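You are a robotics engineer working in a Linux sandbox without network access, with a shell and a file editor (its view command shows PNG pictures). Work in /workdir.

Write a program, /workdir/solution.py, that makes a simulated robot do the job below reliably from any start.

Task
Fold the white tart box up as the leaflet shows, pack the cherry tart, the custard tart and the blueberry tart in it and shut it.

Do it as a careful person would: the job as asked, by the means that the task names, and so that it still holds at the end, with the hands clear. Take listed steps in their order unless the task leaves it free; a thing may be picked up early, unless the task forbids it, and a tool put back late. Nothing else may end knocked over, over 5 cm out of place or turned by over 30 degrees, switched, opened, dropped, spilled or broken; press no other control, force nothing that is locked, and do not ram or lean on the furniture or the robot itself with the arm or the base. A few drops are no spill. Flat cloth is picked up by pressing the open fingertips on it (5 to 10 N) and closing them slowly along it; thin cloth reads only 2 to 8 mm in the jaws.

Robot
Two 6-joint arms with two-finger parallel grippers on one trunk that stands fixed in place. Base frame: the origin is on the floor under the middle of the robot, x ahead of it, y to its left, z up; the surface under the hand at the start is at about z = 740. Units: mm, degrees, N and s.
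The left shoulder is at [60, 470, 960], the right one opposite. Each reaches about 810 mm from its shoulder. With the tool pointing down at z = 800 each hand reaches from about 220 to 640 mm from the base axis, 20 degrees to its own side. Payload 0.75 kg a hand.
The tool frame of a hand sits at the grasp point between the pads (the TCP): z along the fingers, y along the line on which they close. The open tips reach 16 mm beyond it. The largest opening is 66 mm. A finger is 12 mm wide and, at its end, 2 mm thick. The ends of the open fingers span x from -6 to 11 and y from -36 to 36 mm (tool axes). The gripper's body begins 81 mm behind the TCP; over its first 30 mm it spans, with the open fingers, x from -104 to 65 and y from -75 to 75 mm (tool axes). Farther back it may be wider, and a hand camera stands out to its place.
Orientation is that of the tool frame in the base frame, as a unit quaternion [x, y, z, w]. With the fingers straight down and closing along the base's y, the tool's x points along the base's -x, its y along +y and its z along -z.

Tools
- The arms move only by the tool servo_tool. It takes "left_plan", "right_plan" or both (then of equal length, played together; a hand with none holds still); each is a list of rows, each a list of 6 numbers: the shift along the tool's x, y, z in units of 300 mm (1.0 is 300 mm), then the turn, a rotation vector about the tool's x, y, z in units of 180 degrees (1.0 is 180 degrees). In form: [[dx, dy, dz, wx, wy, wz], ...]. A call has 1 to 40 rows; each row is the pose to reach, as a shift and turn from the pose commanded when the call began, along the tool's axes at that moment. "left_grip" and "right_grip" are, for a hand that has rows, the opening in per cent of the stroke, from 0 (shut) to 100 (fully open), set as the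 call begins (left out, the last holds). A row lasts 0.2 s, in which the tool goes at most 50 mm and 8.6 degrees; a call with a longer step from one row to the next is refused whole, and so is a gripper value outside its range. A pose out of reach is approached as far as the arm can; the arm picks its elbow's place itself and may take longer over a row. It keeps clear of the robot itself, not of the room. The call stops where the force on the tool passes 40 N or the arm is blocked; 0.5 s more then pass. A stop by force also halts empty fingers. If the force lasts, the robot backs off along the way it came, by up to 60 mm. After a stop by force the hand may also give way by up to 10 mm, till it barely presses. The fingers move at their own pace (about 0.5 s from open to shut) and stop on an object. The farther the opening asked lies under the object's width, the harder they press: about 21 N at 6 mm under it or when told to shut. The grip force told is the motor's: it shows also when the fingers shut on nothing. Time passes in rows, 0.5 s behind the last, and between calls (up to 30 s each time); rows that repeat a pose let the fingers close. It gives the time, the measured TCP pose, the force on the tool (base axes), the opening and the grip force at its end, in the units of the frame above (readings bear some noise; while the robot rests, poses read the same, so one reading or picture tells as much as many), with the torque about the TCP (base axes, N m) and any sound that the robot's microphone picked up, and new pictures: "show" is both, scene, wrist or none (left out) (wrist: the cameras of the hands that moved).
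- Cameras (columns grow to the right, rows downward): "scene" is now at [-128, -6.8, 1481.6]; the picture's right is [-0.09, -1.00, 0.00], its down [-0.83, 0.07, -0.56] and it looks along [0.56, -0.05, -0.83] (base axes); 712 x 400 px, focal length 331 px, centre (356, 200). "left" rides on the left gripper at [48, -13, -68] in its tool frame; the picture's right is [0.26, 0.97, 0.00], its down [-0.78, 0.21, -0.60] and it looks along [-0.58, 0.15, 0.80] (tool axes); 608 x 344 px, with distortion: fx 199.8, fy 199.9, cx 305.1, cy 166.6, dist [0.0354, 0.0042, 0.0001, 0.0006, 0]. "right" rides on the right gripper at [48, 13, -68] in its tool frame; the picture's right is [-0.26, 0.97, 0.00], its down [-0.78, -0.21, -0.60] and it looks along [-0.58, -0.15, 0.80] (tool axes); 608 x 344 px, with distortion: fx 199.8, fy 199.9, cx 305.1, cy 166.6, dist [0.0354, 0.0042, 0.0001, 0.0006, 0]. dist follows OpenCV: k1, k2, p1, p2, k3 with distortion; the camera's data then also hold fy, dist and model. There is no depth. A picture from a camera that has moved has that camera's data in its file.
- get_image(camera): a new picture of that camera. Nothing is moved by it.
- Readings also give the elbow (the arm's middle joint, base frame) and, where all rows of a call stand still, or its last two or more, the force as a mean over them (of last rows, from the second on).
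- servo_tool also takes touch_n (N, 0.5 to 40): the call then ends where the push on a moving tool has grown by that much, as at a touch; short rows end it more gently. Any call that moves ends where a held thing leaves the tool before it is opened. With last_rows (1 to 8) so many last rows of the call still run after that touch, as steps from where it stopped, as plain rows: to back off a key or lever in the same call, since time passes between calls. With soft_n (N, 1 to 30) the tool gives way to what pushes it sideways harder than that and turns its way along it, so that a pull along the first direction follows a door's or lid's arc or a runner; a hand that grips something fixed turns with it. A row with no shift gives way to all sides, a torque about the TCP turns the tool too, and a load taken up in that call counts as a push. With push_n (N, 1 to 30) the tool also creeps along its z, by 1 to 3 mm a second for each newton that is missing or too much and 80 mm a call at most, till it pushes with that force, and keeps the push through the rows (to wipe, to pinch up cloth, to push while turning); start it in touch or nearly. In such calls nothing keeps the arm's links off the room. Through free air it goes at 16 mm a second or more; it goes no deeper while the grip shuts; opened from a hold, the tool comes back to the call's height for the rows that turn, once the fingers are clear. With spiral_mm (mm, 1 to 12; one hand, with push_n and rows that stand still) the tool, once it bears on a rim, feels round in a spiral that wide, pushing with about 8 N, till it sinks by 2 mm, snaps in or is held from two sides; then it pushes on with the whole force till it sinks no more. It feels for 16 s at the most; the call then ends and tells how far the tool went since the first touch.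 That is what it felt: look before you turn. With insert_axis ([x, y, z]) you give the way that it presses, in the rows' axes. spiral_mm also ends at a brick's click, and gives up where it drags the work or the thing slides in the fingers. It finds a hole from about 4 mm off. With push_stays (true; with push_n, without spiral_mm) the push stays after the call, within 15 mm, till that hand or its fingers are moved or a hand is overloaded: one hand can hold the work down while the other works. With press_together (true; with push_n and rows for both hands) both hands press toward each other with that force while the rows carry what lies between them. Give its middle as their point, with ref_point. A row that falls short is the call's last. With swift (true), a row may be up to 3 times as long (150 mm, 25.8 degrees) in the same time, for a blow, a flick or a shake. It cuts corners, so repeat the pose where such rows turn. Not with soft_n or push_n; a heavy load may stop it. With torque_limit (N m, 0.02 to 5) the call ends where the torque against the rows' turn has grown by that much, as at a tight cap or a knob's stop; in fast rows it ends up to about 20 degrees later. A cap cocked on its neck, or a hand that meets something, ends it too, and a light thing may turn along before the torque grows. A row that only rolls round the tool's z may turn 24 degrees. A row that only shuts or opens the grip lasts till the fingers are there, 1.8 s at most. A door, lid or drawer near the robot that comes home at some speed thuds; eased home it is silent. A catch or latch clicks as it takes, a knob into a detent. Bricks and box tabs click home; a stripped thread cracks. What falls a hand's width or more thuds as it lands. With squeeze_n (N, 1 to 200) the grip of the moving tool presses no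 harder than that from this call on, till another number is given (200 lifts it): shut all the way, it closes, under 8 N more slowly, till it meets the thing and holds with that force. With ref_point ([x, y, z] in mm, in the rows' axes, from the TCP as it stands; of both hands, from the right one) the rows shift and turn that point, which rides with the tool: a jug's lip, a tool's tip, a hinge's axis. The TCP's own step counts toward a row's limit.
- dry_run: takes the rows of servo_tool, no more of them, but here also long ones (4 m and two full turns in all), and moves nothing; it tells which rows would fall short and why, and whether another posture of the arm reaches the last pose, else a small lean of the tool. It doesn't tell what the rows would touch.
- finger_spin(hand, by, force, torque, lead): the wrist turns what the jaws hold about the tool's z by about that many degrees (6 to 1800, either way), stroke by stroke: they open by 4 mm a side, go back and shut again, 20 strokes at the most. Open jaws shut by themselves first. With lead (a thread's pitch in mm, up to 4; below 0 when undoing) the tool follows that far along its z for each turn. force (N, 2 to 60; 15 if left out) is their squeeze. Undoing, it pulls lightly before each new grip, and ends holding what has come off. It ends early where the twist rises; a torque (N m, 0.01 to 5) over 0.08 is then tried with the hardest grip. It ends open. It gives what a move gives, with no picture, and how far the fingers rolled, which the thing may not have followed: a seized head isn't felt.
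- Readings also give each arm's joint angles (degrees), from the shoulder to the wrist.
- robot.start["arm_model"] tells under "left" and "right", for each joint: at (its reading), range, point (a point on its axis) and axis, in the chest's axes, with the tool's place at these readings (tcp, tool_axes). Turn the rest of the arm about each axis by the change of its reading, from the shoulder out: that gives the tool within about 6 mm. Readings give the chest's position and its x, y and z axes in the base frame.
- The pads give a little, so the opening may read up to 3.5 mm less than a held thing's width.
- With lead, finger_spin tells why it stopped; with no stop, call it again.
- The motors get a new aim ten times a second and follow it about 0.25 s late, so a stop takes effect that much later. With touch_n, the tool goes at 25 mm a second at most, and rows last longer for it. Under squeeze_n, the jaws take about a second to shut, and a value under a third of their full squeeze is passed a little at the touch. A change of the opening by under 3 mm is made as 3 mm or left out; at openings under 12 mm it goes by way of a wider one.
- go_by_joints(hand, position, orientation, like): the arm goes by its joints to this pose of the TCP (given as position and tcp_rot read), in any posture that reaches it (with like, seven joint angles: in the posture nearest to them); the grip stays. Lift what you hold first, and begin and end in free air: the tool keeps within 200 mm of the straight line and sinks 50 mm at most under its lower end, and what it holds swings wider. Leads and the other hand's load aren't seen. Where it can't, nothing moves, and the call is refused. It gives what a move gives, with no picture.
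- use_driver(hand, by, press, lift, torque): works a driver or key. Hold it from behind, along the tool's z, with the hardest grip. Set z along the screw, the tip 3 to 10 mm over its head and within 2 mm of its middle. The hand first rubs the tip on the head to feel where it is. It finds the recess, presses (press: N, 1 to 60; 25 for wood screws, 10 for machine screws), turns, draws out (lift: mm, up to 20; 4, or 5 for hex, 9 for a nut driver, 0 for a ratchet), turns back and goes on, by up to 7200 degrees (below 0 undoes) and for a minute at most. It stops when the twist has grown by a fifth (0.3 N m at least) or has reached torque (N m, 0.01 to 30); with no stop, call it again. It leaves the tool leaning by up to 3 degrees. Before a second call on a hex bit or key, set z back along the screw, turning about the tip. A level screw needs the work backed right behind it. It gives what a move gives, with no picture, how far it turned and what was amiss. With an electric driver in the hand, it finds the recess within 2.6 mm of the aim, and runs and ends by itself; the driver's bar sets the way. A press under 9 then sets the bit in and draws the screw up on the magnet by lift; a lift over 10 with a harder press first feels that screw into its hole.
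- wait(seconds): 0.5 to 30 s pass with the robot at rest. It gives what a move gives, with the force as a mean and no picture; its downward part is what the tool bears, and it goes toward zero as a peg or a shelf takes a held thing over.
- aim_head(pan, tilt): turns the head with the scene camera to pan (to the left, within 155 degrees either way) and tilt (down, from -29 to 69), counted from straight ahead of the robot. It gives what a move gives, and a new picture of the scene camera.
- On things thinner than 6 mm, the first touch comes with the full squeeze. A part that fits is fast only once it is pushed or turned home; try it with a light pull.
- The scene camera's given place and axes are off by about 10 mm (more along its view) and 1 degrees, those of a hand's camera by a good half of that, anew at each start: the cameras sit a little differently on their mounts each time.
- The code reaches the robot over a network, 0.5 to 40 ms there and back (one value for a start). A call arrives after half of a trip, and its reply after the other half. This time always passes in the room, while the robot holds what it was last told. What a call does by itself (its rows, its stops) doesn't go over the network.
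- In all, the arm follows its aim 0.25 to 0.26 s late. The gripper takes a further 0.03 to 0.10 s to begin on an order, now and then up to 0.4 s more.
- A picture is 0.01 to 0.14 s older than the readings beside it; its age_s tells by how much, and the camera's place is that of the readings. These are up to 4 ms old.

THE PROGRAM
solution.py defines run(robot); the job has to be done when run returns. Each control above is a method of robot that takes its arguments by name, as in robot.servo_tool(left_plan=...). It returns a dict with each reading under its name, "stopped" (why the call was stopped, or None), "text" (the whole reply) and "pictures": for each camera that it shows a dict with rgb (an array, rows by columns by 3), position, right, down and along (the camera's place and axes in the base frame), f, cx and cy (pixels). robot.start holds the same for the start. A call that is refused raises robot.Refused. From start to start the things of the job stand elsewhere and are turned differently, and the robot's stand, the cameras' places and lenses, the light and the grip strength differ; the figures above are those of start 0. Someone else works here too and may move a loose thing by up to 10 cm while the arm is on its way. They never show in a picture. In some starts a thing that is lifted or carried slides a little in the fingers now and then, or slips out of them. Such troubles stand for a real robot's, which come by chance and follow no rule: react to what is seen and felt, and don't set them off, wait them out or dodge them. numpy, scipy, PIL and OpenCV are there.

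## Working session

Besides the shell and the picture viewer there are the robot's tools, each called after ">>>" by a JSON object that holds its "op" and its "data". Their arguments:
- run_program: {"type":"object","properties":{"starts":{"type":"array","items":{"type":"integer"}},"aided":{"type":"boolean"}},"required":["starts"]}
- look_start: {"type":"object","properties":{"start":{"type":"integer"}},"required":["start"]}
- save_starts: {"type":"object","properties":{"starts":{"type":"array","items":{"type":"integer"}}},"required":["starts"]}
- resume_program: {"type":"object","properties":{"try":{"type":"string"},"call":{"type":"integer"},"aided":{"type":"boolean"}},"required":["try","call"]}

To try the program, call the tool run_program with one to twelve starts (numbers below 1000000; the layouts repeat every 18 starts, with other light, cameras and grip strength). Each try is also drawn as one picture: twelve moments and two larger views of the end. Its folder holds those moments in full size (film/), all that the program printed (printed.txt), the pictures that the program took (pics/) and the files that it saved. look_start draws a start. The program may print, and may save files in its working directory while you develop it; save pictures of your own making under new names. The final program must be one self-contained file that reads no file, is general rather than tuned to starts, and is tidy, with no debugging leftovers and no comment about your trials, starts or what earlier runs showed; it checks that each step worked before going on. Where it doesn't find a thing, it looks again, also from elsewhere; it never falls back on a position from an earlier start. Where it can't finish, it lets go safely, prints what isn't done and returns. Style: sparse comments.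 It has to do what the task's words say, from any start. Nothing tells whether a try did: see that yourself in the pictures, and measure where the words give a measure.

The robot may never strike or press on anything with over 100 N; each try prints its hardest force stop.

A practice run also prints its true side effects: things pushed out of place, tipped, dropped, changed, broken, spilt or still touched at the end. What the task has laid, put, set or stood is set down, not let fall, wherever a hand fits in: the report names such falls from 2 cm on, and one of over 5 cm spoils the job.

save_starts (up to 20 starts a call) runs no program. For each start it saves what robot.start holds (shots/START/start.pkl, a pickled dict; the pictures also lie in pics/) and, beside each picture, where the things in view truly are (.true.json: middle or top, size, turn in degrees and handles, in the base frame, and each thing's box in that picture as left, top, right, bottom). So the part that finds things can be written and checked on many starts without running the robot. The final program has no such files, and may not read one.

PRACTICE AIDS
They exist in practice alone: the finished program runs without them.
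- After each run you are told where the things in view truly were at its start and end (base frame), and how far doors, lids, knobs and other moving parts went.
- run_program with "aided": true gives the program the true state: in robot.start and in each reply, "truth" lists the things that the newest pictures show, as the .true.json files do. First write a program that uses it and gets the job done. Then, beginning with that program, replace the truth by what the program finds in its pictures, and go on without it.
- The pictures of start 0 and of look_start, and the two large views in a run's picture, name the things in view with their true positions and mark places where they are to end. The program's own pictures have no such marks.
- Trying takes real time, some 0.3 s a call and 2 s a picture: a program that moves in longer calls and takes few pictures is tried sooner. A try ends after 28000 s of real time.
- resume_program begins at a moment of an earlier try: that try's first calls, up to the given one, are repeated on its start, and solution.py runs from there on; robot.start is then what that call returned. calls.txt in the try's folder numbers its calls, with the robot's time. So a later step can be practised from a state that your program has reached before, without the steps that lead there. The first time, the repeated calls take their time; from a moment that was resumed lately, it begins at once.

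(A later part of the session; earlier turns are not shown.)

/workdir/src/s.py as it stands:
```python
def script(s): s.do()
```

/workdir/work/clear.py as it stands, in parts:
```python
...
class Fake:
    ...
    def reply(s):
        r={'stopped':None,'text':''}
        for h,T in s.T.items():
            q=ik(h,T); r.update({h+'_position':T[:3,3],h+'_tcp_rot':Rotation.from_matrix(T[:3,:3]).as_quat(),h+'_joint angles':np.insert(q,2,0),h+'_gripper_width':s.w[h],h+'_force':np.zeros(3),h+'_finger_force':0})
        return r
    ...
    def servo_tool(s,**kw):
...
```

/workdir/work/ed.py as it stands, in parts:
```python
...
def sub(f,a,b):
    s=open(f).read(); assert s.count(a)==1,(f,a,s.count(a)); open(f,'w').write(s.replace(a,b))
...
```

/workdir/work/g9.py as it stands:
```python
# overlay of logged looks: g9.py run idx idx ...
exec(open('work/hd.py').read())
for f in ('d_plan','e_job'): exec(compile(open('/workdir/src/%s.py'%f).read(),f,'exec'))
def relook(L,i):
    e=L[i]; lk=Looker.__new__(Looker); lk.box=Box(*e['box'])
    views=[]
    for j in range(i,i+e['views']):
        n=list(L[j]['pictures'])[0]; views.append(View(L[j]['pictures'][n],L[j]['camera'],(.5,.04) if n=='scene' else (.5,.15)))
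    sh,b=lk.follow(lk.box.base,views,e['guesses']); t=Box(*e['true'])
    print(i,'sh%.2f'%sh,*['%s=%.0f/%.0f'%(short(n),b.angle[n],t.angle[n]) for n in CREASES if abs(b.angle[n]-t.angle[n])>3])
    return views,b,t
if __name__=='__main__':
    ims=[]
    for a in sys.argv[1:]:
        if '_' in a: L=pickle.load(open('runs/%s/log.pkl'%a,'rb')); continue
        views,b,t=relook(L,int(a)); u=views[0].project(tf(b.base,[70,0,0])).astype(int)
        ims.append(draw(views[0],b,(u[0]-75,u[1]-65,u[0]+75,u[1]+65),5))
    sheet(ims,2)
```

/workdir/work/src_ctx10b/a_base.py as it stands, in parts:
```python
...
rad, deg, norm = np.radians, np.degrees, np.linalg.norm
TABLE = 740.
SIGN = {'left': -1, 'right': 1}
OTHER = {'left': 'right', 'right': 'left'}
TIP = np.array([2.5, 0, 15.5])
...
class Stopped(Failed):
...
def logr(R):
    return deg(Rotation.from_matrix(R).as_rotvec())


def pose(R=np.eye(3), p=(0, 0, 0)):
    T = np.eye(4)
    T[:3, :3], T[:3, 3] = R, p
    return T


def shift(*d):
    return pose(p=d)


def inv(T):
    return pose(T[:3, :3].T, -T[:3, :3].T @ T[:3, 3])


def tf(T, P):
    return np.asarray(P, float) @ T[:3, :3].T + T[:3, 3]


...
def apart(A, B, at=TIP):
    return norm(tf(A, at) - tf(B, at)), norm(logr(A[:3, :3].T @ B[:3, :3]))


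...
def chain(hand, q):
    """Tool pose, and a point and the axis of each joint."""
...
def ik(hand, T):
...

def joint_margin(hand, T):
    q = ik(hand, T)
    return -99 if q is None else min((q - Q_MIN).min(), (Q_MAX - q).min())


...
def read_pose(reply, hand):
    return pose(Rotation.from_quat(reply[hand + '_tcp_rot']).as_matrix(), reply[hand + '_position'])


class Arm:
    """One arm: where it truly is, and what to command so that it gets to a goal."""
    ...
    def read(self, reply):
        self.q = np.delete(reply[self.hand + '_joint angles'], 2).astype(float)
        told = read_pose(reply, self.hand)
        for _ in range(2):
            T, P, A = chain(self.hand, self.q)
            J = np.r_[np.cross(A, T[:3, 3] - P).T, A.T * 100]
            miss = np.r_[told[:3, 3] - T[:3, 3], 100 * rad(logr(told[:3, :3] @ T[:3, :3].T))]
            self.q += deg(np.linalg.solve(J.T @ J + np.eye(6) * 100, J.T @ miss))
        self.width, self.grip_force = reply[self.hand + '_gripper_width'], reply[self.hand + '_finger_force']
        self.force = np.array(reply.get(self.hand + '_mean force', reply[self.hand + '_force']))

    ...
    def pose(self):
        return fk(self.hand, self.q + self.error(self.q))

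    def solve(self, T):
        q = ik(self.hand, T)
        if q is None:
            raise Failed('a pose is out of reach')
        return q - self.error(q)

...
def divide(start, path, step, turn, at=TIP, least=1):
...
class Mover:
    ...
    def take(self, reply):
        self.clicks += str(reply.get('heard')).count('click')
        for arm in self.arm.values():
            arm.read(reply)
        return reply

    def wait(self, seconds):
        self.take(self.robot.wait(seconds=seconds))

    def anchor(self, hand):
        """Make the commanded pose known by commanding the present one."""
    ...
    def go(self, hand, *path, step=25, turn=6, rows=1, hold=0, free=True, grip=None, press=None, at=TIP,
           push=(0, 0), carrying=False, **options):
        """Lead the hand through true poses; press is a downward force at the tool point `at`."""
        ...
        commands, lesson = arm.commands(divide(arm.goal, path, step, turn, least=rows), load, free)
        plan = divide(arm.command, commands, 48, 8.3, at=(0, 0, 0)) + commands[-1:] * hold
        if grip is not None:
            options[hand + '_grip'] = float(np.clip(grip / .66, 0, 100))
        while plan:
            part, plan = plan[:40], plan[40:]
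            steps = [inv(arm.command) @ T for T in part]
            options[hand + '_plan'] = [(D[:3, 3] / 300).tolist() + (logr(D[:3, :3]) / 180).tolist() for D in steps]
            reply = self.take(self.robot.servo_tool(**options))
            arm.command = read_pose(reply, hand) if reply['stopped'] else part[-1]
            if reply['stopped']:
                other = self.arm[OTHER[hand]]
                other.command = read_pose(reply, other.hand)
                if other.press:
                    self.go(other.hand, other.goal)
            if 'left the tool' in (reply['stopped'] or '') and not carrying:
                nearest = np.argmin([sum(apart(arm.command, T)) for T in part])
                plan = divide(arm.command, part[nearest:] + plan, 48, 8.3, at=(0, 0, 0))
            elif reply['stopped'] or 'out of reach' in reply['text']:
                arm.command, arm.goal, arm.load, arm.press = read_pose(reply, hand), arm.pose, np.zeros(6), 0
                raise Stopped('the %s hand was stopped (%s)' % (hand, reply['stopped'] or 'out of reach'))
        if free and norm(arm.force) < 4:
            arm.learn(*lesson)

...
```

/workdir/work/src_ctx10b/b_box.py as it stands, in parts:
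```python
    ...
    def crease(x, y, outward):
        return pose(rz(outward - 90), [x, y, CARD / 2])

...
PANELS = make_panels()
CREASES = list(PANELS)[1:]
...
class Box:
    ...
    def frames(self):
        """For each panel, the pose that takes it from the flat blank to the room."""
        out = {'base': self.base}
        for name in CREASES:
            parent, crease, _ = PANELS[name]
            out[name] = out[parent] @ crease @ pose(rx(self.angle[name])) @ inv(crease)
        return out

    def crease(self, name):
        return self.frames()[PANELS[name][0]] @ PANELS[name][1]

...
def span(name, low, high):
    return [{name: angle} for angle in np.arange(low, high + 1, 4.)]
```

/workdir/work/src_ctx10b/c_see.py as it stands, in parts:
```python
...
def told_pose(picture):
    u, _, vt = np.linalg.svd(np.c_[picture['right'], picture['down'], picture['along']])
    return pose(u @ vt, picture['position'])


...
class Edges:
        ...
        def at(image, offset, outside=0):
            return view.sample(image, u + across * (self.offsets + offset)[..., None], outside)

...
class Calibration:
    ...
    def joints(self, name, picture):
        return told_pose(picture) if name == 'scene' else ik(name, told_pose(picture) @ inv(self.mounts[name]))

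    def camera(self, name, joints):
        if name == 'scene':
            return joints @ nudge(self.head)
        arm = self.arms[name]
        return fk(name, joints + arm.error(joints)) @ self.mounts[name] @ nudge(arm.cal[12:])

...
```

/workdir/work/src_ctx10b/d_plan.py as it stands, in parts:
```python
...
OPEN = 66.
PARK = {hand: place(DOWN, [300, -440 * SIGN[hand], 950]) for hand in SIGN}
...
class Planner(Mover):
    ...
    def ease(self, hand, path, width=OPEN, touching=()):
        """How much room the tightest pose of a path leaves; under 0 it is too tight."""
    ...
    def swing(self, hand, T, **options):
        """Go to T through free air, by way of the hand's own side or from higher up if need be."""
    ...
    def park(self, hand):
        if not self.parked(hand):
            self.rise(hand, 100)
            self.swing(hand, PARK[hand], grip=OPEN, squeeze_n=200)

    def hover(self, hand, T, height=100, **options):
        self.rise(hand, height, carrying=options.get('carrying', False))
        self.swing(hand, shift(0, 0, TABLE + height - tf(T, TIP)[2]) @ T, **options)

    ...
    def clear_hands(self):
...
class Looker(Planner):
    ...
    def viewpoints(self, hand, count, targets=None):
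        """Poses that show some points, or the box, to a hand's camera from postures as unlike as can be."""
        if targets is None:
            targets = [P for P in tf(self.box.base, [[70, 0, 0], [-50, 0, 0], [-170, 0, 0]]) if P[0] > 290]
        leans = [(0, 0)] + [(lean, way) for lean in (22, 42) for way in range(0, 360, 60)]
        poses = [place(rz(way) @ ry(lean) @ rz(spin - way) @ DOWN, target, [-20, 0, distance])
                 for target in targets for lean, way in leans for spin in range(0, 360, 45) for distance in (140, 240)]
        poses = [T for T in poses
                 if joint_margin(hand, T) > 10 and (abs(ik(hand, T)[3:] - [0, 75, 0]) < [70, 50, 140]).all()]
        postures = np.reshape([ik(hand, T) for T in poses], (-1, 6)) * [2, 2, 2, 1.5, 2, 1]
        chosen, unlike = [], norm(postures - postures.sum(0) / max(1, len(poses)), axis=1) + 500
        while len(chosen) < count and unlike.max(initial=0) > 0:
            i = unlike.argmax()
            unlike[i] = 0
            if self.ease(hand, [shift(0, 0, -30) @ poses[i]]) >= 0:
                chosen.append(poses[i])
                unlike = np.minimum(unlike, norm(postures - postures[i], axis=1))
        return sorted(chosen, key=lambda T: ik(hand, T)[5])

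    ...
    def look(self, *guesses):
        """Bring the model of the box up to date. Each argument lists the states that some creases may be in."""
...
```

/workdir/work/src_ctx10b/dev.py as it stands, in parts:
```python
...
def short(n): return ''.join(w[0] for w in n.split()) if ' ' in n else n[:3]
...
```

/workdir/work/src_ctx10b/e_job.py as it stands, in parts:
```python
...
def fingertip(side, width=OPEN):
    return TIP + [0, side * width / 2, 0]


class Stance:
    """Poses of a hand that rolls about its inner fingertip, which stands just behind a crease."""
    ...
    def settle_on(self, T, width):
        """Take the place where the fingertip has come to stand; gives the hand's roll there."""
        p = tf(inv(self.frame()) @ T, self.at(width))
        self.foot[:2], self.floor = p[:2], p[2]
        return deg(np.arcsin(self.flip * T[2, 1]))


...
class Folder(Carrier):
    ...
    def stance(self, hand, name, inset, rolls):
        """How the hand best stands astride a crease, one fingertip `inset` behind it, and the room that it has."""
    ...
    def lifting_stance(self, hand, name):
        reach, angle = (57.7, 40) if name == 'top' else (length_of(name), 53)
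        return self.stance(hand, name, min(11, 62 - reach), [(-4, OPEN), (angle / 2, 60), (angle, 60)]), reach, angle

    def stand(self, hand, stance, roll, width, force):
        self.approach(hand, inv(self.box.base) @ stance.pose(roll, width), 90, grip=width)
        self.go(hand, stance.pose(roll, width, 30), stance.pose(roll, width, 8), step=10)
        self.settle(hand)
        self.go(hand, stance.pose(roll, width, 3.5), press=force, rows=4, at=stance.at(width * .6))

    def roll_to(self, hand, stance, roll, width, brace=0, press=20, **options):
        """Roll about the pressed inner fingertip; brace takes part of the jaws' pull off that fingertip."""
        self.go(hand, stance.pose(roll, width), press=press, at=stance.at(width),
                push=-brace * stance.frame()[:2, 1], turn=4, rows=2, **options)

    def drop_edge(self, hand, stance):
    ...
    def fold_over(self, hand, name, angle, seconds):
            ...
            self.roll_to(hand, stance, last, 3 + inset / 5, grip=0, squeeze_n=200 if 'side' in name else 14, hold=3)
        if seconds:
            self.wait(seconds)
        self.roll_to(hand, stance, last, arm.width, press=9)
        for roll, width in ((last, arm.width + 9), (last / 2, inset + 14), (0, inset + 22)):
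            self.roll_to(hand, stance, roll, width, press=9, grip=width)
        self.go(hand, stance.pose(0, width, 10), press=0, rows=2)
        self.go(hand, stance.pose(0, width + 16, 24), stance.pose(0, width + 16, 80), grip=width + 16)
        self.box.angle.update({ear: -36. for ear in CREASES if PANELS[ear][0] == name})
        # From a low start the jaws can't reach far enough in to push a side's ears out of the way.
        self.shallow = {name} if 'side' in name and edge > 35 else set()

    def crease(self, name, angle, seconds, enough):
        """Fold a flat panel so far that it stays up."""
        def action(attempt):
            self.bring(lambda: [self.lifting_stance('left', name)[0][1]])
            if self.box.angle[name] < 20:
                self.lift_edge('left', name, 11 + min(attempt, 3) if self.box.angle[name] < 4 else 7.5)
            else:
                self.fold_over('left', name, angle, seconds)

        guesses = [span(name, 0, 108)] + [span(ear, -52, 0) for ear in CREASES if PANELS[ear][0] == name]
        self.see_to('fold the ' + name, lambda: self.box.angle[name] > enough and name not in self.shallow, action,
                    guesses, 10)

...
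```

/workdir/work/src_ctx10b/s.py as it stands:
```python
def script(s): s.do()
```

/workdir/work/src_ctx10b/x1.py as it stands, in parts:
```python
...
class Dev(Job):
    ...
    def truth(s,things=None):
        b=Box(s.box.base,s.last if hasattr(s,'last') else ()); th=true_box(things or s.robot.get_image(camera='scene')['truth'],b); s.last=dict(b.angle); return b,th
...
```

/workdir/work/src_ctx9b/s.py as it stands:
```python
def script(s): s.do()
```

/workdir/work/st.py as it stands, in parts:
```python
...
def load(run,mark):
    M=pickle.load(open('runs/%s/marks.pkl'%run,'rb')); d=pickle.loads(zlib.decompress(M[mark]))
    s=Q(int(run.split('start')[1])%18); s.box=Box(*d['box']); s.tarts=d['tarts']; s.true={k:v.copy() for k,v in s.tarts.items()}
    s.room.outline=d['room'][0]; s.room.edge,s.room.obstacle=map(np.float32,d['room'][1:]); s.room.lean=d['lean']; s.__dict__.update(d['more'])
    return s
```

View /workdir/work/a.png

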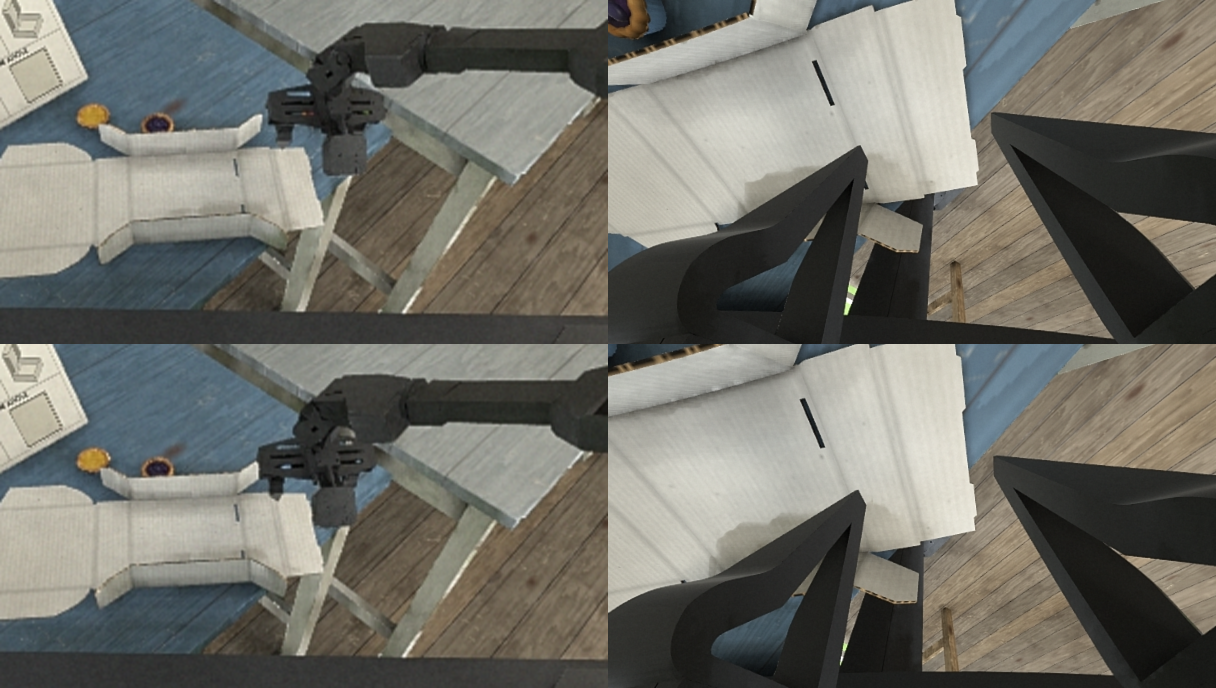

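```bash
cd /workdir; export OMP_NUM_THREADS=1; cat work/sides.py; cat > work/h4.py <<'E'
# left fingertips in the frame of a crease: h4.py run:from:to[:crease[:hand]]
exec(open('work/hd.py').read())
def ft(side,w): return TIP+[0,side*w/2,0]
def show(run,a,b,name='far side',hand='left'):
    L=pickle.load(open('runs/%s/log.pkl'%run,'rb')); box=Box(*[e for e in L[:a+1] if 'box' in e][-1]['box']); print(run)
    for i in range(a,b):
        e=L[i]
        if 'box' in e: box=Box(*e['box'])
        if e.get('call')!='servo_tool': continue
        C=box.crease(name)@shift(0,0,-1.5)
        A=Arm(hand); A.cal=e['cal'][hand]; A.read(e); T=inv(C)@A.pose; P=sorted([tf(T,ft(s,A.width)) for s in (1,-1)],key=lambda p:p[1]); R=C[:3,:3].T
        print(i,'in %5.1f %5.1f %5.1f out %5.1f %5.1f w%.0f/%.0f roll%.0f'%(*P[0],*P[1][[1,2]],A.width,A.grip_force,deg(np.arctan2(T[1,2],-T[2,2]))),'F',(R@A.force).round(),(e['stopped'] or '')[:20],e.get('heard') or '')
if __name__=='__main__':
    for a in sys.argv[1:]:
        r,i,j,*m=a.split(':'); show(r,int(i),int(j),*m)
E
python work/h4.py 075_start55:56:205
```

```text
import pickle,sys,re
for r in sys.argv[1:]:
    L=pickle.load(open('runs/%s/log.pkl'%r,'rb')); last=None; out=[]
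    ev={int(m[1]):m[2] for m in re.finditer(r'== (\d+) (.*) t',open('runs/%s/printed.txt'%r).read())}
    ev.update({int(m[1]):'slide' for m in re.finditer(r'slide (\d+)',open('runs/%s/printed.txt'%r).read())})
    for i,e in enumerate(L):
        if i in ev:
            out.append('['+''.join(w[0] for w in ev[i].split()[-3:])+']' if ev[i]!='slide' else '[slide]')
            if 'lock' in ev[i]: break
        if 'true' in e:
            a=e['true'][1]; v=tuple(round(a[n]) for n in ('far side','far front ear','far back ear','near side','near front ear','near back ear'))
            if (last is None or max(abs(x-y) for x,y in zip(v,last))>1) and v[0]>70: out.append('%d:%d/%d/%d'%(i,*v[:3])+(',%d/%d/%d'%v[3:] if v[3]>70 else '')); last=v
    print(r[-2:],*out)
075_start55
58 in -63.9  -7.1  11.7 out  58.8   7.5 w66/0 roll-4 F [-4. -4. -0.]  
59 in -63.8  -5.8   8.1 out  60.1   3.9 w66/0 roll-4 F [ 3.  4. -1.]  
60 in -64.6  -6.3   8.2 out  59.5   3.7 w66/0 roll-4 F [ 2.  3. -0.]  
61 in -65.3  -6.9   6.8 out  59.0   2.4 w66/0 roll-4 F [4. 5. 2.]  
62 in -64.7  -5.5   6.0 out  59.0   2.1 w65/0 roll-3 F [-1. -2. 21.]  
63 in -65.3  -6.2   5.2 out  59.0   1.9 w65/0 roll-3 F [ 0.  0. 22.]  
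64 in -65.9  -6.8   4.5 out  58.8   1.9 w66/0 roll-2 F [ 2.  4. 21.]  
65 in -66.0  -7.0   4.4 out  58.3   2.2 w65/0 roll-2 F [ 5.  8. 19.]  
66 in -66.7  -8.3   4.6 out  52.5   2.4 w61/11 roll-2 F [ 3.  6. 20.]  
67 in -66.6  -8.5   4.6 out  52.4   2.9 w61/11 roll-2 F [ 3. 11. 25.]  
68 in -66.7  -8.8   4.5 out  32.7  17.6 w44/0 roll17 F [-3. -0. 31.]  
70 in -67.1 -10.2   4.9 out  30.9  18.2 w43/0 roll18 F [ 5.  7. 15.]  
71 in -66.2  -9.2   5.0 out  39.7  20.5 w51/0 roll18 F [-5. -8. 16.]  
72 in -65.8  -9.1   4.9 out  46.6  22.5 w58/0 roll18 F [-6. -9. 16.]  
73 in -65.6  -9.3   4.8 out  53.2  24.8 w66/0 roll18 F [-6. -9. 15.]  
74 in -65.3  -9.0   4.7 out  57.0   8.0 w66/1 roll3 F [-4. -6. 13.]  
75 in -67.1  -7.9   7.8 out  57.6  11.0 w66/0 roll3 F [ 2.  2. -1.]  
76 in -66.5  -6.2  85.0 out  59.4  85.5 w66/0 roll0 F [ 0.  1. -0.]  
79 in -65.7 -10.5  85.0 out  55.1  84.8 w66/0 roll-0 F [ 3.  5. -1.]  
80 in -64.3  -9.2  97.0 out  56.3  92.7 w66/0 roll-4 F [-3. -4.  0.]  
83 in -65.6  -8.9   7.2 out  56.6   2.3 w66/0 roll-4 F [-2. -2.  1.]  
84 in -62.1  -7.0  12.0 out  58.5   7.8 w66/0 roll-4 F [-2. -3.  1.]  
85 in -64.3  -5.8  12.4 out  59.6   8.0 w66/0 roll-4 F [-3. -4. -0.]  
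86 in -62.8  -7.2  12.6 out  58.2   8.1 w66/0 roll-4 F [-2. -3. -0.]  
87 in -62.6  -5.3   6.0 out  59.4   2.3 w65/0 roll-3 F [-2. -4. 21.]  
88 in -62.5  -5.0   5.1 out  59.5   2.1 w65/0 roll-3 F [-3. -3. 20.]  
89 in -62.7  -5.5   4.8 out  59.4   2.3 w65/0 roll-2 F [ 5.  6. 22.]  
90 in -62.7  -5.3   4.8 out  59.5   2.5 w65/0 roll-2 F [ 5.  7. 22.]  
91 in -62.5  -5.6   4.5 out  53.5   2.3 w59/11 roll-2 F [ 4.  8. 24.]  
92 in -62.4  -5.7   4.4 out  53.5   3.3 w59/11 roll-1 F [ 4. 12. 22.]  
93 in -62.7  -7.2   4.6 out  47.7  22.9 w58/10 roll18 F [ 5. 11. 26.]  
94 in -62.6  -8.0   4.9 out  36.6  38.4 w56/11 roll37 F [ 3.  8. 28.]  
95 in -63.3  -5.3   5.4 out  24.8  44.8 w50/11 roll53 F [ 0.  7. 26.]  
97 in -63.5  -5.5   5.7 out  24.5  45.3 w50/12 roll53 F [ 1.  1. 16.]  
98 in -63.6  -6.1   5.1 out  28.0  49.3 w56/0 roll52 F [-1. -1. 14.]  
99 in -63.8  -6.2   5.1 out  32.8  55.4 w64/0 roll52 F [-0.  1. 14.]  
100 in -64.0  -5.8   4.8 out  59.7   8.1 w66/0 roll3 F [-2. -4. 10.]  
101 in -64.4  -4.5  11.4 out  61.1  14.9 w66/0 roll3 F [1. 0. 1.]  
102 in -65.3  -7.1  80.6 out  58.5  80.3 w66/0 roll-0 F [-1. -2. -0.]  
105 in -62.4  -8.1  88.1 out  57.5  88.1 w66/0 roll-0 F [-1. -2. -0.]  
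106 in -44.5 -21.5  93.8 out  44.1  92.9 w66/0 roll-1 F [-3. -3. -0.]  
109 in -47.1 -14.4   6.7 out  51.2   5.3 w66/0 roll-1 F [ 2.  3. -1.]  
110 in -45.6 -12.3   9.7 out  53.3   8.5 w66/0 roll-1 F [ 2.  3. -2.]  
111 in -44.9 -14.2   9.0 out  51.4   7.6 w66/0 roll-1 F [-2. -3. -0.]  
112 in -45.5 -12.4   8.3 out  53.2   7.1 w66/0 roll-1 F [-3. -4.  1.]  
113 in -45.6 -11.9   3.7 out  53.7   2.5 w66/0 roll-1 F [-3. -2. 22.]  
114 in -45.5 -11.6   3.4 out  45.9   1.8 w58/0 roll-2 F [ 4.  9. 27.]  
115 in -45.7 -11.7   3.7 out  40.3   2.6 w52/3 roll-1 F [ 5. 10. 23.]  
116 in -45.5 -11.7   3.8 out  34.1   2.5 w46/3 roll-2 F [ 5. 10. 23.]  
117 in -45.5 -11.9   3.5 out  27.2   2.7 w39/1 roll-1 F [ 5.  9. 25.]  
118 in -45.4 -11.7   3.5 out  20.5   2.7 w32/2 roll-1 F [ 5. 11. 24.]  
119 in -45.6 -11.8   3.6 out  14.4   2.9 w26/2 roll-2 F [ 5. 10. 25.]  
120 in -45.6 -12.6   4.1 out   3.0  21.2 w23/0 roll48 F [ 2. -1. 27.]  
121 in -45.8 -11.9   3.8 out  -6.7   9.6 w8/20 roll48 F [ 2.  3. 27.]  
123 in -34.0  -3.4  25.6 out   1.6  31.6 w8/20 roll50 F [ 0. -1. -3.]  
124 in -33.5  -2.9  24.2 out   6.7  35.7 w15/2 roll50 F [-0. -2. -2.]  
125 in -30.5   1.0  38.0 out  25.2  50.5 w27/0 roll27 F [-4. -2.  1.]  
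126 in -30.2   2.2  36.4 out  37.1  38.5 w35/0 roll3 F [-4. -6.  1.]  
127 in -26.5   4.9  59.1 out  39.8  61.9 w35/0 roll5 F [ 4.  5. -0.]  
128 in -29.8   0.7 126.3 out  51.5 130.6 w51/0 roll5 F [ 1.  1. -2.]  
131 in -31.2  -1.6 135.7 out  49.2 139.5 w51/0 roll4 F [-1. -3. -0.]  
132 in -20.8 -20.1 132.9 out  45.7 137.1 w66/0 roll3 F [ 0.  0. -0.]  
135 in -25.5  -8.8  56.1 out  57.0  60.3 w66/0 roll4 F [2. 1. 1.]  
136 in -29.7 -10.4  50.0 out  55.5  53.8 w66/0 roll3 F [-1. -0. -1.]  
137 in -29.9 -11.4  47.4 out  54.5  50.8 w66/0 roll3 F [-2. -3. -1.]  
138 in -28.3 -10.8  48.6 out  55.1  52.2 w66/0 roll3 F [-2. -1. -2.]  
139 in -30.8 -14.1  22.5 out  51.9  24.8 w66/0 roll2 F [1. 2. 1.]  
140 in -18.4 -20.6  16.6 out  38.5  15.1 w59/0 roll-1 F [-4. -5.  2.]  
141 in -23.3 -23.9   9.0 out  28.0   6.8 w52/0 roll-2 F [ 6.  7. -2.]  
142 in -23.2 -24.9   8.4 out  20.3   6.6 w45/0 roll-2 F [ 6.  6. -2.]  
143 in -22.6 -25.1   8.2 out  13.2   6.6 w38/0 roll-2 F [ 6.  6. -1.]  
144 in -37.9 -16.5  13.5 out   9.7  41.6 w38/0 roll47 F [0. 0. 1.]  
145 in -37.4 -11.7  18.7 out   8.5  41.3 w30/8 roll48 F [ 1. -1. 12.]  
146 in -32.1 -11.9  25.1 out -10.6  26.6 w2/28 roll49 F [2. 1. 7.]  
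148 in -31.3 -11.1  26.0 out  -9.8  27.5 w2/28 roll49 F [ 1.  0. -0.]  
149 in -24.5  -8.5  31.4 out  -0.9  40.1 w12/2 roll49 F [-0.  0. -0.]  
150 in -18.5  -4.2  46.4 out  32.0  64.6 w40/0 roll27 F [-3. -3.  1.]  
151 in -19.2  -3.6  42.4 out  44.7  44.5 w48/0 roll2 F [-3. -4.  1.]  
152 in -12.9   3.1  76.4 out  51.3  80.4 w48/0 roll5 F [2. 2. 1.]  
153 in -17.1  -4.6 142.1 out  59.5 147.0 w64/0 roll4 F [ 1.  2. -1.]  
156 in -17.2  -5.3 147.9 out  58.7 153.2 w64/0 roll5 F [-1. -0.  1.]  
157 in -47.7   4.2 131.1 out  68.5 131.5 w64/0 roll0 F [ 2.  2. -1.]  
160 in -49.0   7.0  41.0 out  71.3  40.8 w64/0 roll-0 F [-1. -3. -1.]  
161 in -51.6   4.9  34.0 out  69.2  33.4 w64/0 roll-1 F [ 0.  0. -1.]  
162 in -52.5   2.3  30.7 out  66.6  29.6 w64/0 roll-1 F [ 0. -0. -1.]  
163 in -52.8   1.5  31.7 out  65.7  30.4 w64/0 roll-1 F [-0. -1. -1.]  
164 in -52.6   2.4  19.7 out  66.6  18.2 w64/0 roll-1 F [-5. -6.  1.]  
165 in -48.2   4.3  11.8 out  68.6  11.1 w64/0 roll-1 F [-4. -6.  1.]  
166 in -52.7  -1.8   4.7 out  62.4   3.4 w64/0 roll-1 F [ 5.  8. -0.]  
167 in -52.7  -2.0   4.6 out  62.3   3.8 w64/0 roll-1 F [6. 7. 3.]  
168 in -51.9   2.2   4.5 out  45.7   4.6 w44/1 roll0 F [-1.  1. 15.]  
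170 in -51.7   2.2   4.7 out  45.7   5.3 w44/0 roll1 F [1. 2. 4.]  
171 in -40.9  13.1  20.1 out  63.4  22.1 w50/0 roll2 F [-3. -5.  0.]  
172 in -40.8  13.8  21.8 out  72.2  24.3 w58/0 roll2 F [-4. -6.  2.]  
173 in -41.1  14.7  21.7 out  80.6  24.7 w66/0 roll2 F [-5. -6.  0.]  
174 in -49.2   3.3   5.2 out  69.2   9.5 w66/0 roll4 F [5. 7. 1.]  
175 in -36.5  16.3  48.9 out  81.9  56.8 w66/0 roll7 F [-3. -4.  0.]  
176 in -40.0  15.7 125.3 out  81.5 130.3 w66/0 roll4 F [-2. -2. -0.]  
179 in -42.1  13.3 117.2 out  79.2 120.8 w66/0 roll3 F [-1. -2. -2.]  
180 in -30.4  -8.7 123.4 out  57.2 126.5 w66/0 roll2 F [-3. -4. -0.]  
183 in -34.8 -12.3  30.5 out  53.6  32.7 w66/0 roll2 F [ 3.  3. -0.]  
184 in -35.1 -15.2  26.2 out  50.8  27.7 w66/0 roll1 F [-1. -1. -2.]  
185 in -36.2 -16.5  21.5 out  49.5  23.1 w66/0 roll1 F [-0.  0. -2.]  
186 in -35.6 -15.1  26.9 out  50.9  28.5 w66/0 roll1 F [-1. -0. -1.]  
187 in -36.0 -16.1  12.0 out  49.8  13.4 w66/0 roll1 F [1. 1. 1.]  
188 in -30.0 -15.9   4.9 out  43.2   3.3 w59/0 roll-2 F [-6. -6.  3.]  
189 in -32.3 -21.0   4.3 out  30.3   3.1 w51/0 roll-1 F [ 5.  8. 10.]  
190 in -32.7 -20.7   4.3 out  23.2   3.3 w44/0 roll-1 F [ 6.  8. 10.]  
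191 in -34.2 -23.8   4.5 out  12.2   3.4 w36/0 roll-2 F [2. 2. 9.]  
192 in -37.2 -29.1   4.8 out  -5.0  30.7 w35/0 roll47 F [-0. -5. 18.]  
193 in -37.6 -27.4   4.9 out -14.7  18.6 w19/0 roll47 F [-1. -4. 16.]  
194 in -38.6 -25.7   4.4 out -18.8  11.9 w10/25 roll47 F [ 3. -1. 14.]  
196 in -41.6 -17.5   7.5 out -11.1  14.5 w10/24 roll47 F [-0. -1. -1.]  
197 in -33.6 -14.3  11.8 out  -2.8  24.3 w17/1 roll48 F [-1.  1. -1.]  
198 in -28.9  -4.3  31.8 out  31.3  49.6 w40/0 roll27 F [-3. -3.  0.]  
199 in -28.5  -4.3  26.3 out  43.5  28.4 w48/0 roll2 F [-4. -5.  1.]  
200 in -20.4   1.4  61.8 out  49.2  65.5 w48/0 roll4 F [-0.  1.  0.]  
201 in -25.5  -3.0 126.6 out  61.7 131.3 w65/0 roll4 F [-4. -5. -1.]  
204 in -28.0  -4.7 113.6 out  60.1 116.7 w65/0 roll3 F [-2. -1. -1.]  
```

```bash
cd /workdir; export OMP_NUM_THREADS=1; cat > work/h5.py <<'E'
exec(open('work/hd.py').read())
for r in sys.argv[1:]:
    L=pickle.load(open(r+'/log.pkl','rb')); out=[]; ms=[]
    for i,e in enumerate(L):
        if e.get('stopped') and e.get('call')!='servo_tool': out.append('%d:%s STOP'%(i,e['call']))
        if e.get('call')!='servo_tool' or e.get('stopped'): continue
        for h in SIGN:
            g=e['goal'][h]
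            if g is None or g[2,3]<TABLE+150: continue
            A=Arm(h); A.cal=e['cal'][h]; A.read(e); m=norm(tf(A.pose,TIP)-tf(g,TIP))
            if norm(tf(g,TIP)-[300,-440*SIGN[h],950])<1: ms.append((round(m),i,h[0]))
    print(r[5:],out,'park misses: median',np.median([m[0] for m in ms]),'worst',sorted(ms)[::-1][:4])
E
python work/h5.py runs/075_* runs/070_*; python - <<'E'
import pickle
L=pickle.load(open('/workdir/runs/075_start55/log.pkl','rb'))
print(L[122]['text'][:1500]); print(L[121]['left_force'],L[121]['left_position'],L[121]['right_position'],L[123]['right_position']); print(L[129].keys())
E
```

```text
075_start55 ['122:wait STOP'] park misses: median 1.0 worst [(26, 285, 'l'), (25, 293, 'l'), (20, 301, 'l'), (18, 287, 'l')]
075_start57 [] park misses: median 2.0 worst [(52, 341, 'r'), (10, 50, 'r'), (7, 505, 'l'), (7, 504, 'l')]
075_start59 [] park misses: median 2.0 worst [(10, 50, 'r'), (10, 41, 'l'), (10, 39, 'l'), (10, 37, 'l')]
075_start61 [] park misses: median 1.0 worst [(31, 380, 'r'), (7, 47, 'l'), (7, 46, 'l'), (7, 44, 'l')]
075_start62 [] park misses: median 4.0 worst [(6, 34, 'l'), (6, 32, 'l'), (6, 31, 'l'), (5, 11, 'r')]
075_start63 [] park misses: median 2.0 worst [(46, 344, 'r'), (12, 50, 'r'), (5, 821, 'r'), (5, 48, 'l')]
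075_start64 [] park misses: median 1.0 worst [(18, 48, 'l'), (18, 47, 'l'), (18, 45, 'l'), (18, 43, 'l')]
075_start65 [] park misses: median 1.0 worst [(54, 358, 'r'), (5, 15, 'r'), (5, 13, 'r'), (5, 11, 'r')]
075_start66 [] park misses: median 1.0 worst [(65, 850, 'r'), (47, 360, 'r'), (8, 50, 'r'), (5, 553, 'l')]
075_start67 [] park misses: median 2.0 worst [(41, 352, 'r'), (12, 48, 'l'), (12, 47, 'l'), (12, 45, 'l')]
075_start69 [] park misses: median 1.0 worst [(48, 441, 'r'), (9, 31, 'l'), (9, 30, 'l'), (8, 48, 'l')]
075_start70 ['117:wait STOP'] park misses: median 2.0 worst [(11, 200, 'l'), (11, 148, 'l'), (9, 150, 'l'), (9, 128, 'l')]
070_start36 [] park misses: median 2.0 worst [(42, 345, 'r'), (14, 49, 'r'), (13, 47, 'l'), (13, 46, 'l')]
070_start38 [] park misses: median 1.0 worst [(54, 316, 'r'), (5, 810, 'r'), (5, 485, 'l'), (5, 484, 'l')]
070_start40 [] park misses: median 3.0 worst [(40, 332, 'r'), (6, 512, 'l'), (6, 511, 'l'), (6, 510, 'l')]
070_start41 [] park misses: median 3.0 worst [(47, 362, 'r'), (9, 50, 'r'), (9, 48, 'l'), (9, 47, 'l')]
070_start42 [] park misses: median 1.0 worst [(55, 287, 'r'), (13, 50, 'r'), (5, 555, 'l'), (5, 415, 'r')]
070_start43 [] park misses: median 2.0 worst [(44, 380, 'r'), (10, 47, 'l'), (10, 46, 'l'), (10, 44, 'l')]
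070_start44 [] park misses: median 1.0 worst [(55, 288, 'r'), (9, 49, 'l'), (9, 48, 'l'), (9, 46, 'l')]
070_start46 [] park misses: median 2.0 worst [(53, 331, 'r'), (15, 48, 'l'), (15, 47, 'l'), (15, 45, 'l')]
070_start47 [] park misses: median 1.0 worst [(54, 382, 'r'), (5, 875, 'r'), (5, 804, 'l'), (5, 803, 'l')]
070_start48 [] park misses: median 1.0 worst [(55, 279, 'r'), (10, 49, 'r'), (7, 470, 'l'), (7, 469, 'l')]
070_start50 [] park misses: median 2.0 worst [(54, 355, 'r'), (6, 49, 'l'), (6, 48, 'l'), (6, 46, 'l')]
070_start53 [] park misses: median 1.0 worst [(7, 51, 'r'), (5, 590, 'l'), (5, 589, 'l'), (5, 588, 'l')]
clock: 208.1
left_position: [436.8, 65.7, 756.2]
left_tcp_rot: [0.699, 0.584, 0.28, 0.304]
left_force: [-0.1, -0.3, 1.0]
left_mean force: [2.14, -2.67, 26.59]
left_wrist_torque: [-0.11, -0.18, -0.07]
left_gripper_width: 7.8
left_finger_force: 20.4
left_joint angles: [59.4, 46.8, 0.0, 94.5, -85.2, 36.4, 31.3]
left_elbow: [192.1, 246.8, 1122.0]
right_position: [309.5, -447.5, 964.0]
right_tcp_rot: [-0.014, 0.999, -0.026, 0.012]
right_force: [0.6, 0.0, -0.3]
right_mean force: [-0.01, -0.28, 0.43]
right_wrist_torque: [-0.02, 0.01, -0.01]
right_gripper_width: 66.0
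right_finger_force: 0.1
right_joint angles: [7.7, -17.9, 0.0, 127.5, -3.3, 69.5, 7.2]
right_elbow: [25.1, -475.0, 1263.9]
chest position: [0.1, 0.1, 959.9]
chest axes: [[1.0, 0.0, 0.0], [0.0, 1.0, 0.0], [0.0, 0.0, 1.0]]
head pan, tilt: [0.0, 56.0]
stops so far: 1, the hardest at 40 N
stopped (left hand): the force on the tool passed its limit at 40 N (the readings are from after the stop); the commanded pose is now the measured one
[2.8, -3.5, 24.5] [437.3, 65.3, 755.4] [309.5, -447.6, 964.0] [309.5, -447.6, 964.0]
dict_keys(['stopped', 'text', 'taken', 'truth', 'pictures', 'call', 'cal', 'goal', 'camera', 'box', 'guesses', 'tag', 'views', 'true'])
```

```bash
cd /workdir; export OMP_NUM_THREADS=1; cat work/ed.py work/mk.sh work/final.sh; cat > /tmp/e1.py <<'E'
exec(open('work/ed.py').read())
sub(A,'''def joint_margin(hand, T):''','''def refine(hand, q, goal):
    """The joint angles near q that give a pose."""
    for _ in range(2):
        T, P, A = chain(hand, q)
        J = np.r_[np.cross(A, T[:3, 3] - P).T, A.T * 100]
        miss = np.r_[goal[:3, 3] - T[:3, 3], 100 * rad(logr(goal[:3, :3] @ T[:3, :3].T))]
        q = q + deg(np.linalg.solve(J.T @ J + np.eye(6) * 100, J.T @ miss))
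    return q


def joint_margin(hand, T):''')
sub(A,'''        self.q = np.delete(reply[self.hand + '_joint angles'], 2).astype(float)
        told = read_pose(reply, self.hand)
        for _ in range(2):
            T, P, A = chain(self.hand, self.q)
            J = np.r_[np.cross(A, T[:3, 3] - P).T, A.T * 100]
            miss = np.r_[told[:3, 3] - T[:3, 3], 100 * rad(logr(told[:3, :3] @ T[:3, :3].T))]
            self.q += deg(np.linalg.solve(J.T @ J + np.eye(6) * 100, J.T @ miss))
''','''        self.q = refine(self.hand, np.delete(reply[self.hand + '_joint angles'], 2), read_pose(reply, self.hand))
        if reply.get('stopped'):
            self.command = read_pose(reply, self.hand)
''')
sub(A,'''    def wait(self, seconds):
        self.take(self.robot.wait(seconds=seconds))
''','''    def press_again(self, hand):
        """A stop ends the push of both hands."""
        if self.arm[hand].press:
            self.go(hand, self.arm[hand].goal)

    def wait(self, seconds):
        if self.take(self.robot.wait(seconds=seconds))['stopped']:
            for hand in SIGN:
                self.press_again(hand)
''')
sub(A,'''            reply = self.take(self.robot.servo_tool(**options))
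            arm.command = read_pose(reply, hand) if reply['stopped'] else part[-1]
            if reply['stopped']:
                other = self.arm[OTHER[hand]]
                other.command = read_pose(reply, other.hand)
                if other.press:
                    self.go(other.hand, other.goal)
            if 'left the tool' in (reply['stopped'] or '') and not carrying:
                nearest = np.argmin([sum(apart(arm.command, T)) for T in part])
                plan = divide(arm.command, part[nearest:] + plan, 48, 8.3, at=(0, 0, 0))
            elif reply['stopped'] or 'out of reach' in reply['text']:
                arm.command, arm.goal, arm.load, arm.press = read_pose(reply, hand), arm.pose, np.zeros(6), 0
                raise Stopped('the %s hand was stopped (%s)' % (hand, reply['stopped'] or 'out of reach'))
''','''            reply, arm.command = self.robot.servo_tool(**options), part[-1]
            self.take(reply)
            if 'left the tool' in (reply['stopped'] or '') and not carrying:
                self.press_again(OTHER[hand])
                nearest = np.argmin([sum(apart(arm.command, T)) for T in part])
                plan = divide(arm.command, part[nearest:] + plan, 48, 8.3, at=(0, 0, 0))
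            elif reply['stopped'] or 'out of reach' in reply['text']:
                arm.command, arm.goal, arm.load, arm.press = read_pose(reply, hand), arm.pose, np.zeros(6), 0
                self.press_again(OTHER[hand])
                raise Stopped('the %s hand was stopped (%s)' % (hand, reply['stopped'] or 'out of reach'))
''')
sub(C,'''        return told_pose(picture) if name == 'scene' else ik(name, told_pose(picture) @ inv(self.mounts[name]))
''','''        if name == 'scene':
            return told_pose(picture)
        return refine(name, self.arms[name].q, told_pose(picture) @ inv(self.mounts[name]))
''')
sub(D,'''            self.swing(hand, PARK[hand], grip=OPEN, squeeze_n=200)
''','''            self.swing(hand, PARK[hand], grip=OPEN, squeeze_n=200)
            if norm(self.miss(hand)) > 12:
                self.anchor(hand)
                self.go(hand, PARK[hand])
''')
sub(D,'''            if self.ease(hand, [shift(0, 0, -30) @ poses[i]]) >= 0:''','''            if self.ease(hand, [poses[i], shift(0, 0, -30) @ poses[i]]) >= 0:''')
sub(E,'''        guesses = [span(name, 0, 108)] + [span(ear, -52, 0) for ear in CREASES if PANELS[ear][0] == name]
''','''        ears = [ear for ear in CREASES if PANELS[ear][0] == name]
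        guesses = [[{**state, **dict.fromkeys(ears, bent)} for state in span(name, 0, 108)
                    for bent in ((0, -36) if ears and state[name] > 70 else (0,))]] + [span(ear, -52, 0) for ear in ears]
''')
sub(E,'''        self.box.angle.update({ear: -36. for ear in CREASES if PANELS[ear][0] == name})
''','')
E
python /tmp/e1.py; grep -h "out of reach" runs/07*/printed.txt | head
```

```text
A,B,C,D,E=['/workdir/src/%s.py'%f for f in ('a_base','b_box','c_see','d_plan','e_job')]
def sub(f,a,b):
    s=open(f).read(); assert s.count(a)==1,(f,a,s.count(a)); open(f,'w').write(s.replace(a,b))
def between(f,a,b,new):
    s=open(f).read(); assert s.count(a)==1,(f,a,s.count(a)); i=s.index(a); j=s.index(b,i+len(a)) if b else len(s); open(f,'w').write(s[:i]+new+s[j:])
# mk.sh [try call]...
cd /workdir; cat src/a_base.py src/b_box.py src/c_see.py src/d_plan.py src/e_job.py src/dev.py src/x1.py src/s.py > solution.py
python3 - "$@" >> solution.py <<'P'
import pickle,base64,sys,numpy as np
a=sys.argv[1:]
def sig(r): return [float(x) for x in (r['left_position']+r['right_position'] if 'left_position' in r else list(list(r['pictures'].values())[0]['rgb'][::7,::7].mean((0,1)))*2)]
for t,c in zip(a[::2],a[1::2]):
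    c,m=(c.split(':')*2)[:2]
    L=pickle.load(open('runs/%s/log.pkl'%t,'rb')); M=pickle.load(open('runs/%s/marks.pkl'%t,'rb')); off=M.get('off',0)
    print('STATES.append((%r,%s,%r,%r))'%(base64.b64encode(M[int(m)]),c,sig(L[int(c)-off]),t))
P
python3 -m py_compile solution.py
cd /workdir; cat src/a_base.py src/b_box.py src/c_see.py src/d_plan.py src/e_job.py src/f_run.py > solution.py; python3 -m py_compile solution.py
```

```bash
cd /workdir; export OMP_NUM_THREADS=1; cat > work/h6.py <<'E'
exec(open('work/g9.py').read().split("if __name__")[0])
for r in sys.argv[1:]:
    L=pickle.load(open(r+'/log.pkl','rb')); print(r)
    for i,e in enumerate(L):
        if e.get('tag')!='look' or not e.get('guesses') or 'true' not in e: continue
        name=list(e['guesses'][0][0])[0]
        if 'side' not in name: continue
        ears = [ear for ear in CREASES if PANELS[ear][0] == name]
        prev=[x for x in L[:i] if 'true' in x][-1]['true'][1]
        e['box'][1].update({k:prev[k] for k in ears})
        e['guesses'] = [[{**state, **dict.fromkeys(ears, bent)} for state in span(name, 0, 108)
                    for bent in ((0, -36) if ears and state[name] > 70 else (0,))]] + [span(ear, -52, 0) for ear in ears]
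        print('   %s %.0f'%(short(name),e['true'][1][name]),end=' '); relook(L,i)
E
(python work/h6.py runs/075_start5[579] runs/075_start6[13] > /tmp/a.txt &  python work/h6.py runs/075_start6[4-9] runs/075_start70 > /tmp/b.txt; wait); cat /tmp/a.txt /tmp/b.txt
```

```text
runs/075_start55
   fs 2 77 sh0.95 fbe=-3/0
   fs 29 103 sh0.90 fbe=-7/0
   fs 77 129 sh0.91
   fs 81 154 sh0.85
   fs 75 177 sh0.93
   fs 85 202 sh0.83
   fs 82 225 sh0.83
   fs 87 286 sh0.94 ffe=-32/-10
   fs 89 294 sh0.95
   fs 89 302 sh0.94
runs/075_start57
   fs 26 96 sh0.89
   fs 46 122 sh0.94
   fs 86 147 sh0.81
   fs 93 171 sh0.83
   ns 27 255 sh0.94
   ns 82 285 sh0.91
   ns 91 309 sh0.86
runs/075_start59
   fs 28 79 sh0.86 fbe=-3/0
   fs 82 107 sh0.88
   fs 94 151 sh0.79
   ns 33 248 sh0.86
   ns 86 275 sh0.83
   ns 94 297 sh0.77
runs/075_start61
   fs 6 78 sh0.92
   fs 35 103 sh0.88 fbe=-10/0
   fs 85 126 sh0.82 ffe=-6/-9
   fs 93 163 sh0.81
   ns 28 301 sh0.87
   ns 81 325 sh0.85
   ns 94 348 sh0.77 ns=97/94 nfe=-42/-38
runs/075_start63
   fs 27 77 sh0.90 fbe=-13/0
   fs 82 105 sh0.90
   fs 93 129 sh0.71
   ns 30 257 sh0.87
   ns 83 287 sh0.68
   ns 93 311 sh0.78
runs/075_start64
   fs 14 94 sh0.87 fbe=-4/0
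   fs 42 119 sh0.92
   fs 88 145 sh0.81
   fs 94 169 sh0.80
   ns 3 233 sh0.84
   ns 32 259 sh0.89
   ns 86 285 sh0.85 nfe=-8/-12
   ns 94 308 sh0.87
runs/075_start65
   fs 6 79 sh0.92 fbe=-9/0
   fs 36 105 sh0.94 fbe=-32/0
   fs 85 129 sh0.80
   fs 93 151 sh0.72 fbe=-41/-35
   ns 32 274 sh0.91
   ns 85 301 sh0.68 nbe=-6/-9
   ns 93 325 sh0.67
runs/075_start66
   fs 9 93 sh0.93
   fs 39 118 sh0.90 fbe=-13/0
   fs 86 143 sh0.83 ffe=-3/-11
   fs 93 167 sh0.84
   ns 19 249 sh0.93
   ns 46 278 sh0.91
   ns 90 303 sh0.86
   ns 94 327 sh0.86
runs/075_start67
   fs 28 78 sh0.92 fbe=-13/0
   fs 42 105 sh0.89 fbe=-13/0
   fs 89 131 sh0.67
   fs 94 156 sh0.76
   ns 26 221 sh0.88
   ns 83 251 sh0.69
   ns 93 275 sh0.80 nbe=-32/-36
runs/075_start69
   fs 5 91 sh0.90
   fs 36 118 sh0.83 fbe=-14/0
   fs 87 145 sh0.55 fs=94/87
   fs 93 195 sh0.76
   ns 22 338 sh0.86
   ns 38 362 sh0.89
   ns 87 388 sh0.78 nfe=-10/-14
   ns 94 410 sh0.68 nfe=-46/-39
runs/075_start70
   fs 12 72 sh0.77 fbe=-9/0
   fs 42 98 sh0.84 fbe=-6/0
   fs 84 124 sh0.85
   fs 84 173 sh0.87
   fs 91 197 sh0.76
   ns 10 349 sh0.76
   ns 40 375 sh0.84
   ns 89 400 sh0.87 nfe=-30/-26
   ns 94 424 sh0.83
```

```bash
cd /workdir; export OMP_NUM_THREADS=1; cp src/s.py work/s_normal.py; cat > src/s.py <<'E'
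def trial(s,hand,name,inset,flip,along,lean,squeeze,rolls=(5,10,14,17,20),brace=4,reach=57.7,panel='inner'):
    arm=s.arm[hand]; stance=Stance(s.box,name,along,flip,lean,inset)
    room=s.ease(hand,[stance.pose(0,OPEN,90),stance.pose(20,60)],OPEN,(name,'inner'))
    print('trial',dict(inset=inset,flip=flip,along=along,lean=lean,sq=squeeze,brace=brace),'room %.0f'%room)
    if room<-20: return
    width=reach+inset+4
    s.stand(hand,stance,-4,width,14)
    level = stance.settle_on(arm.pose, arm.width)
    heights = lambda: tf(arm.pose, [fingertip(stance.flip, arm.width), stance.at(arm.width)])[:, 2]
    ground, inner = heights()
    for level in level + np.arange(1, 8) * .45:
        s.roll_to(hand, stance, level, width)
        before, (outer, inner) = inner, heights()
        ground = min(ground, outer)
        if outer > ground + .3 and inner > before - .25: break
    stance.settle_on(arm.pose, arm.width)
    s.roll_to(hand, stance, level, width - 4, 2, grip=reach - 10, squeeze_n=squeeze, hold=2)
    def say(tag):
        b,th=s.truth(); b.base=s.box.base; E=tf(b.frames()[panel],[200,along,0]); tip=tf(arm.pose,fingertip(stance.flip,arm.width))-[0,0,ground-TABLE]
        print('   %s top %.1f inn %.1f w%.1f/%.0f F%.0f depth %.2f'%(tag,b.angle['top'],b.angle['inner'],arm.width,arm.grip_force,arm.force[2],tip[2]-E[2]))
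    say('sq  ')
    for roll in (level+.8,)+tuple(rolls):
        if arm.width > reach - 6 or inset<0 and arm.width>reach-10:
            s.roll_to(hand, stance, roll, arm.width - (roll > 5) * 2, brace); say('r%3.0f'%roll)
    s.drop_edge(hand, stance); s.look(span('inner',0,40))
def script(s):
    s.depth=1
    st=s.lifting_stance('right','top')[0][0]; f=st.flip; print(st.foot,st.flip)
    for a in [(4.3,f,0,0,11),(4.3,-f,0,0,11),(4.3,f,15,0,11),(4.3,f,0,6,11),(4.3,f,0,-6,11),(4.3,f,0,0,7),(-2,f,0,0,11,(5,10,14,20,28,40))]:
        try: trial(s,'right','top',*a)
        except Failed as e: print(e); s.clear_hands()
E
bash work/mk.sh 075_start59 300
```

```text
(no output)
```

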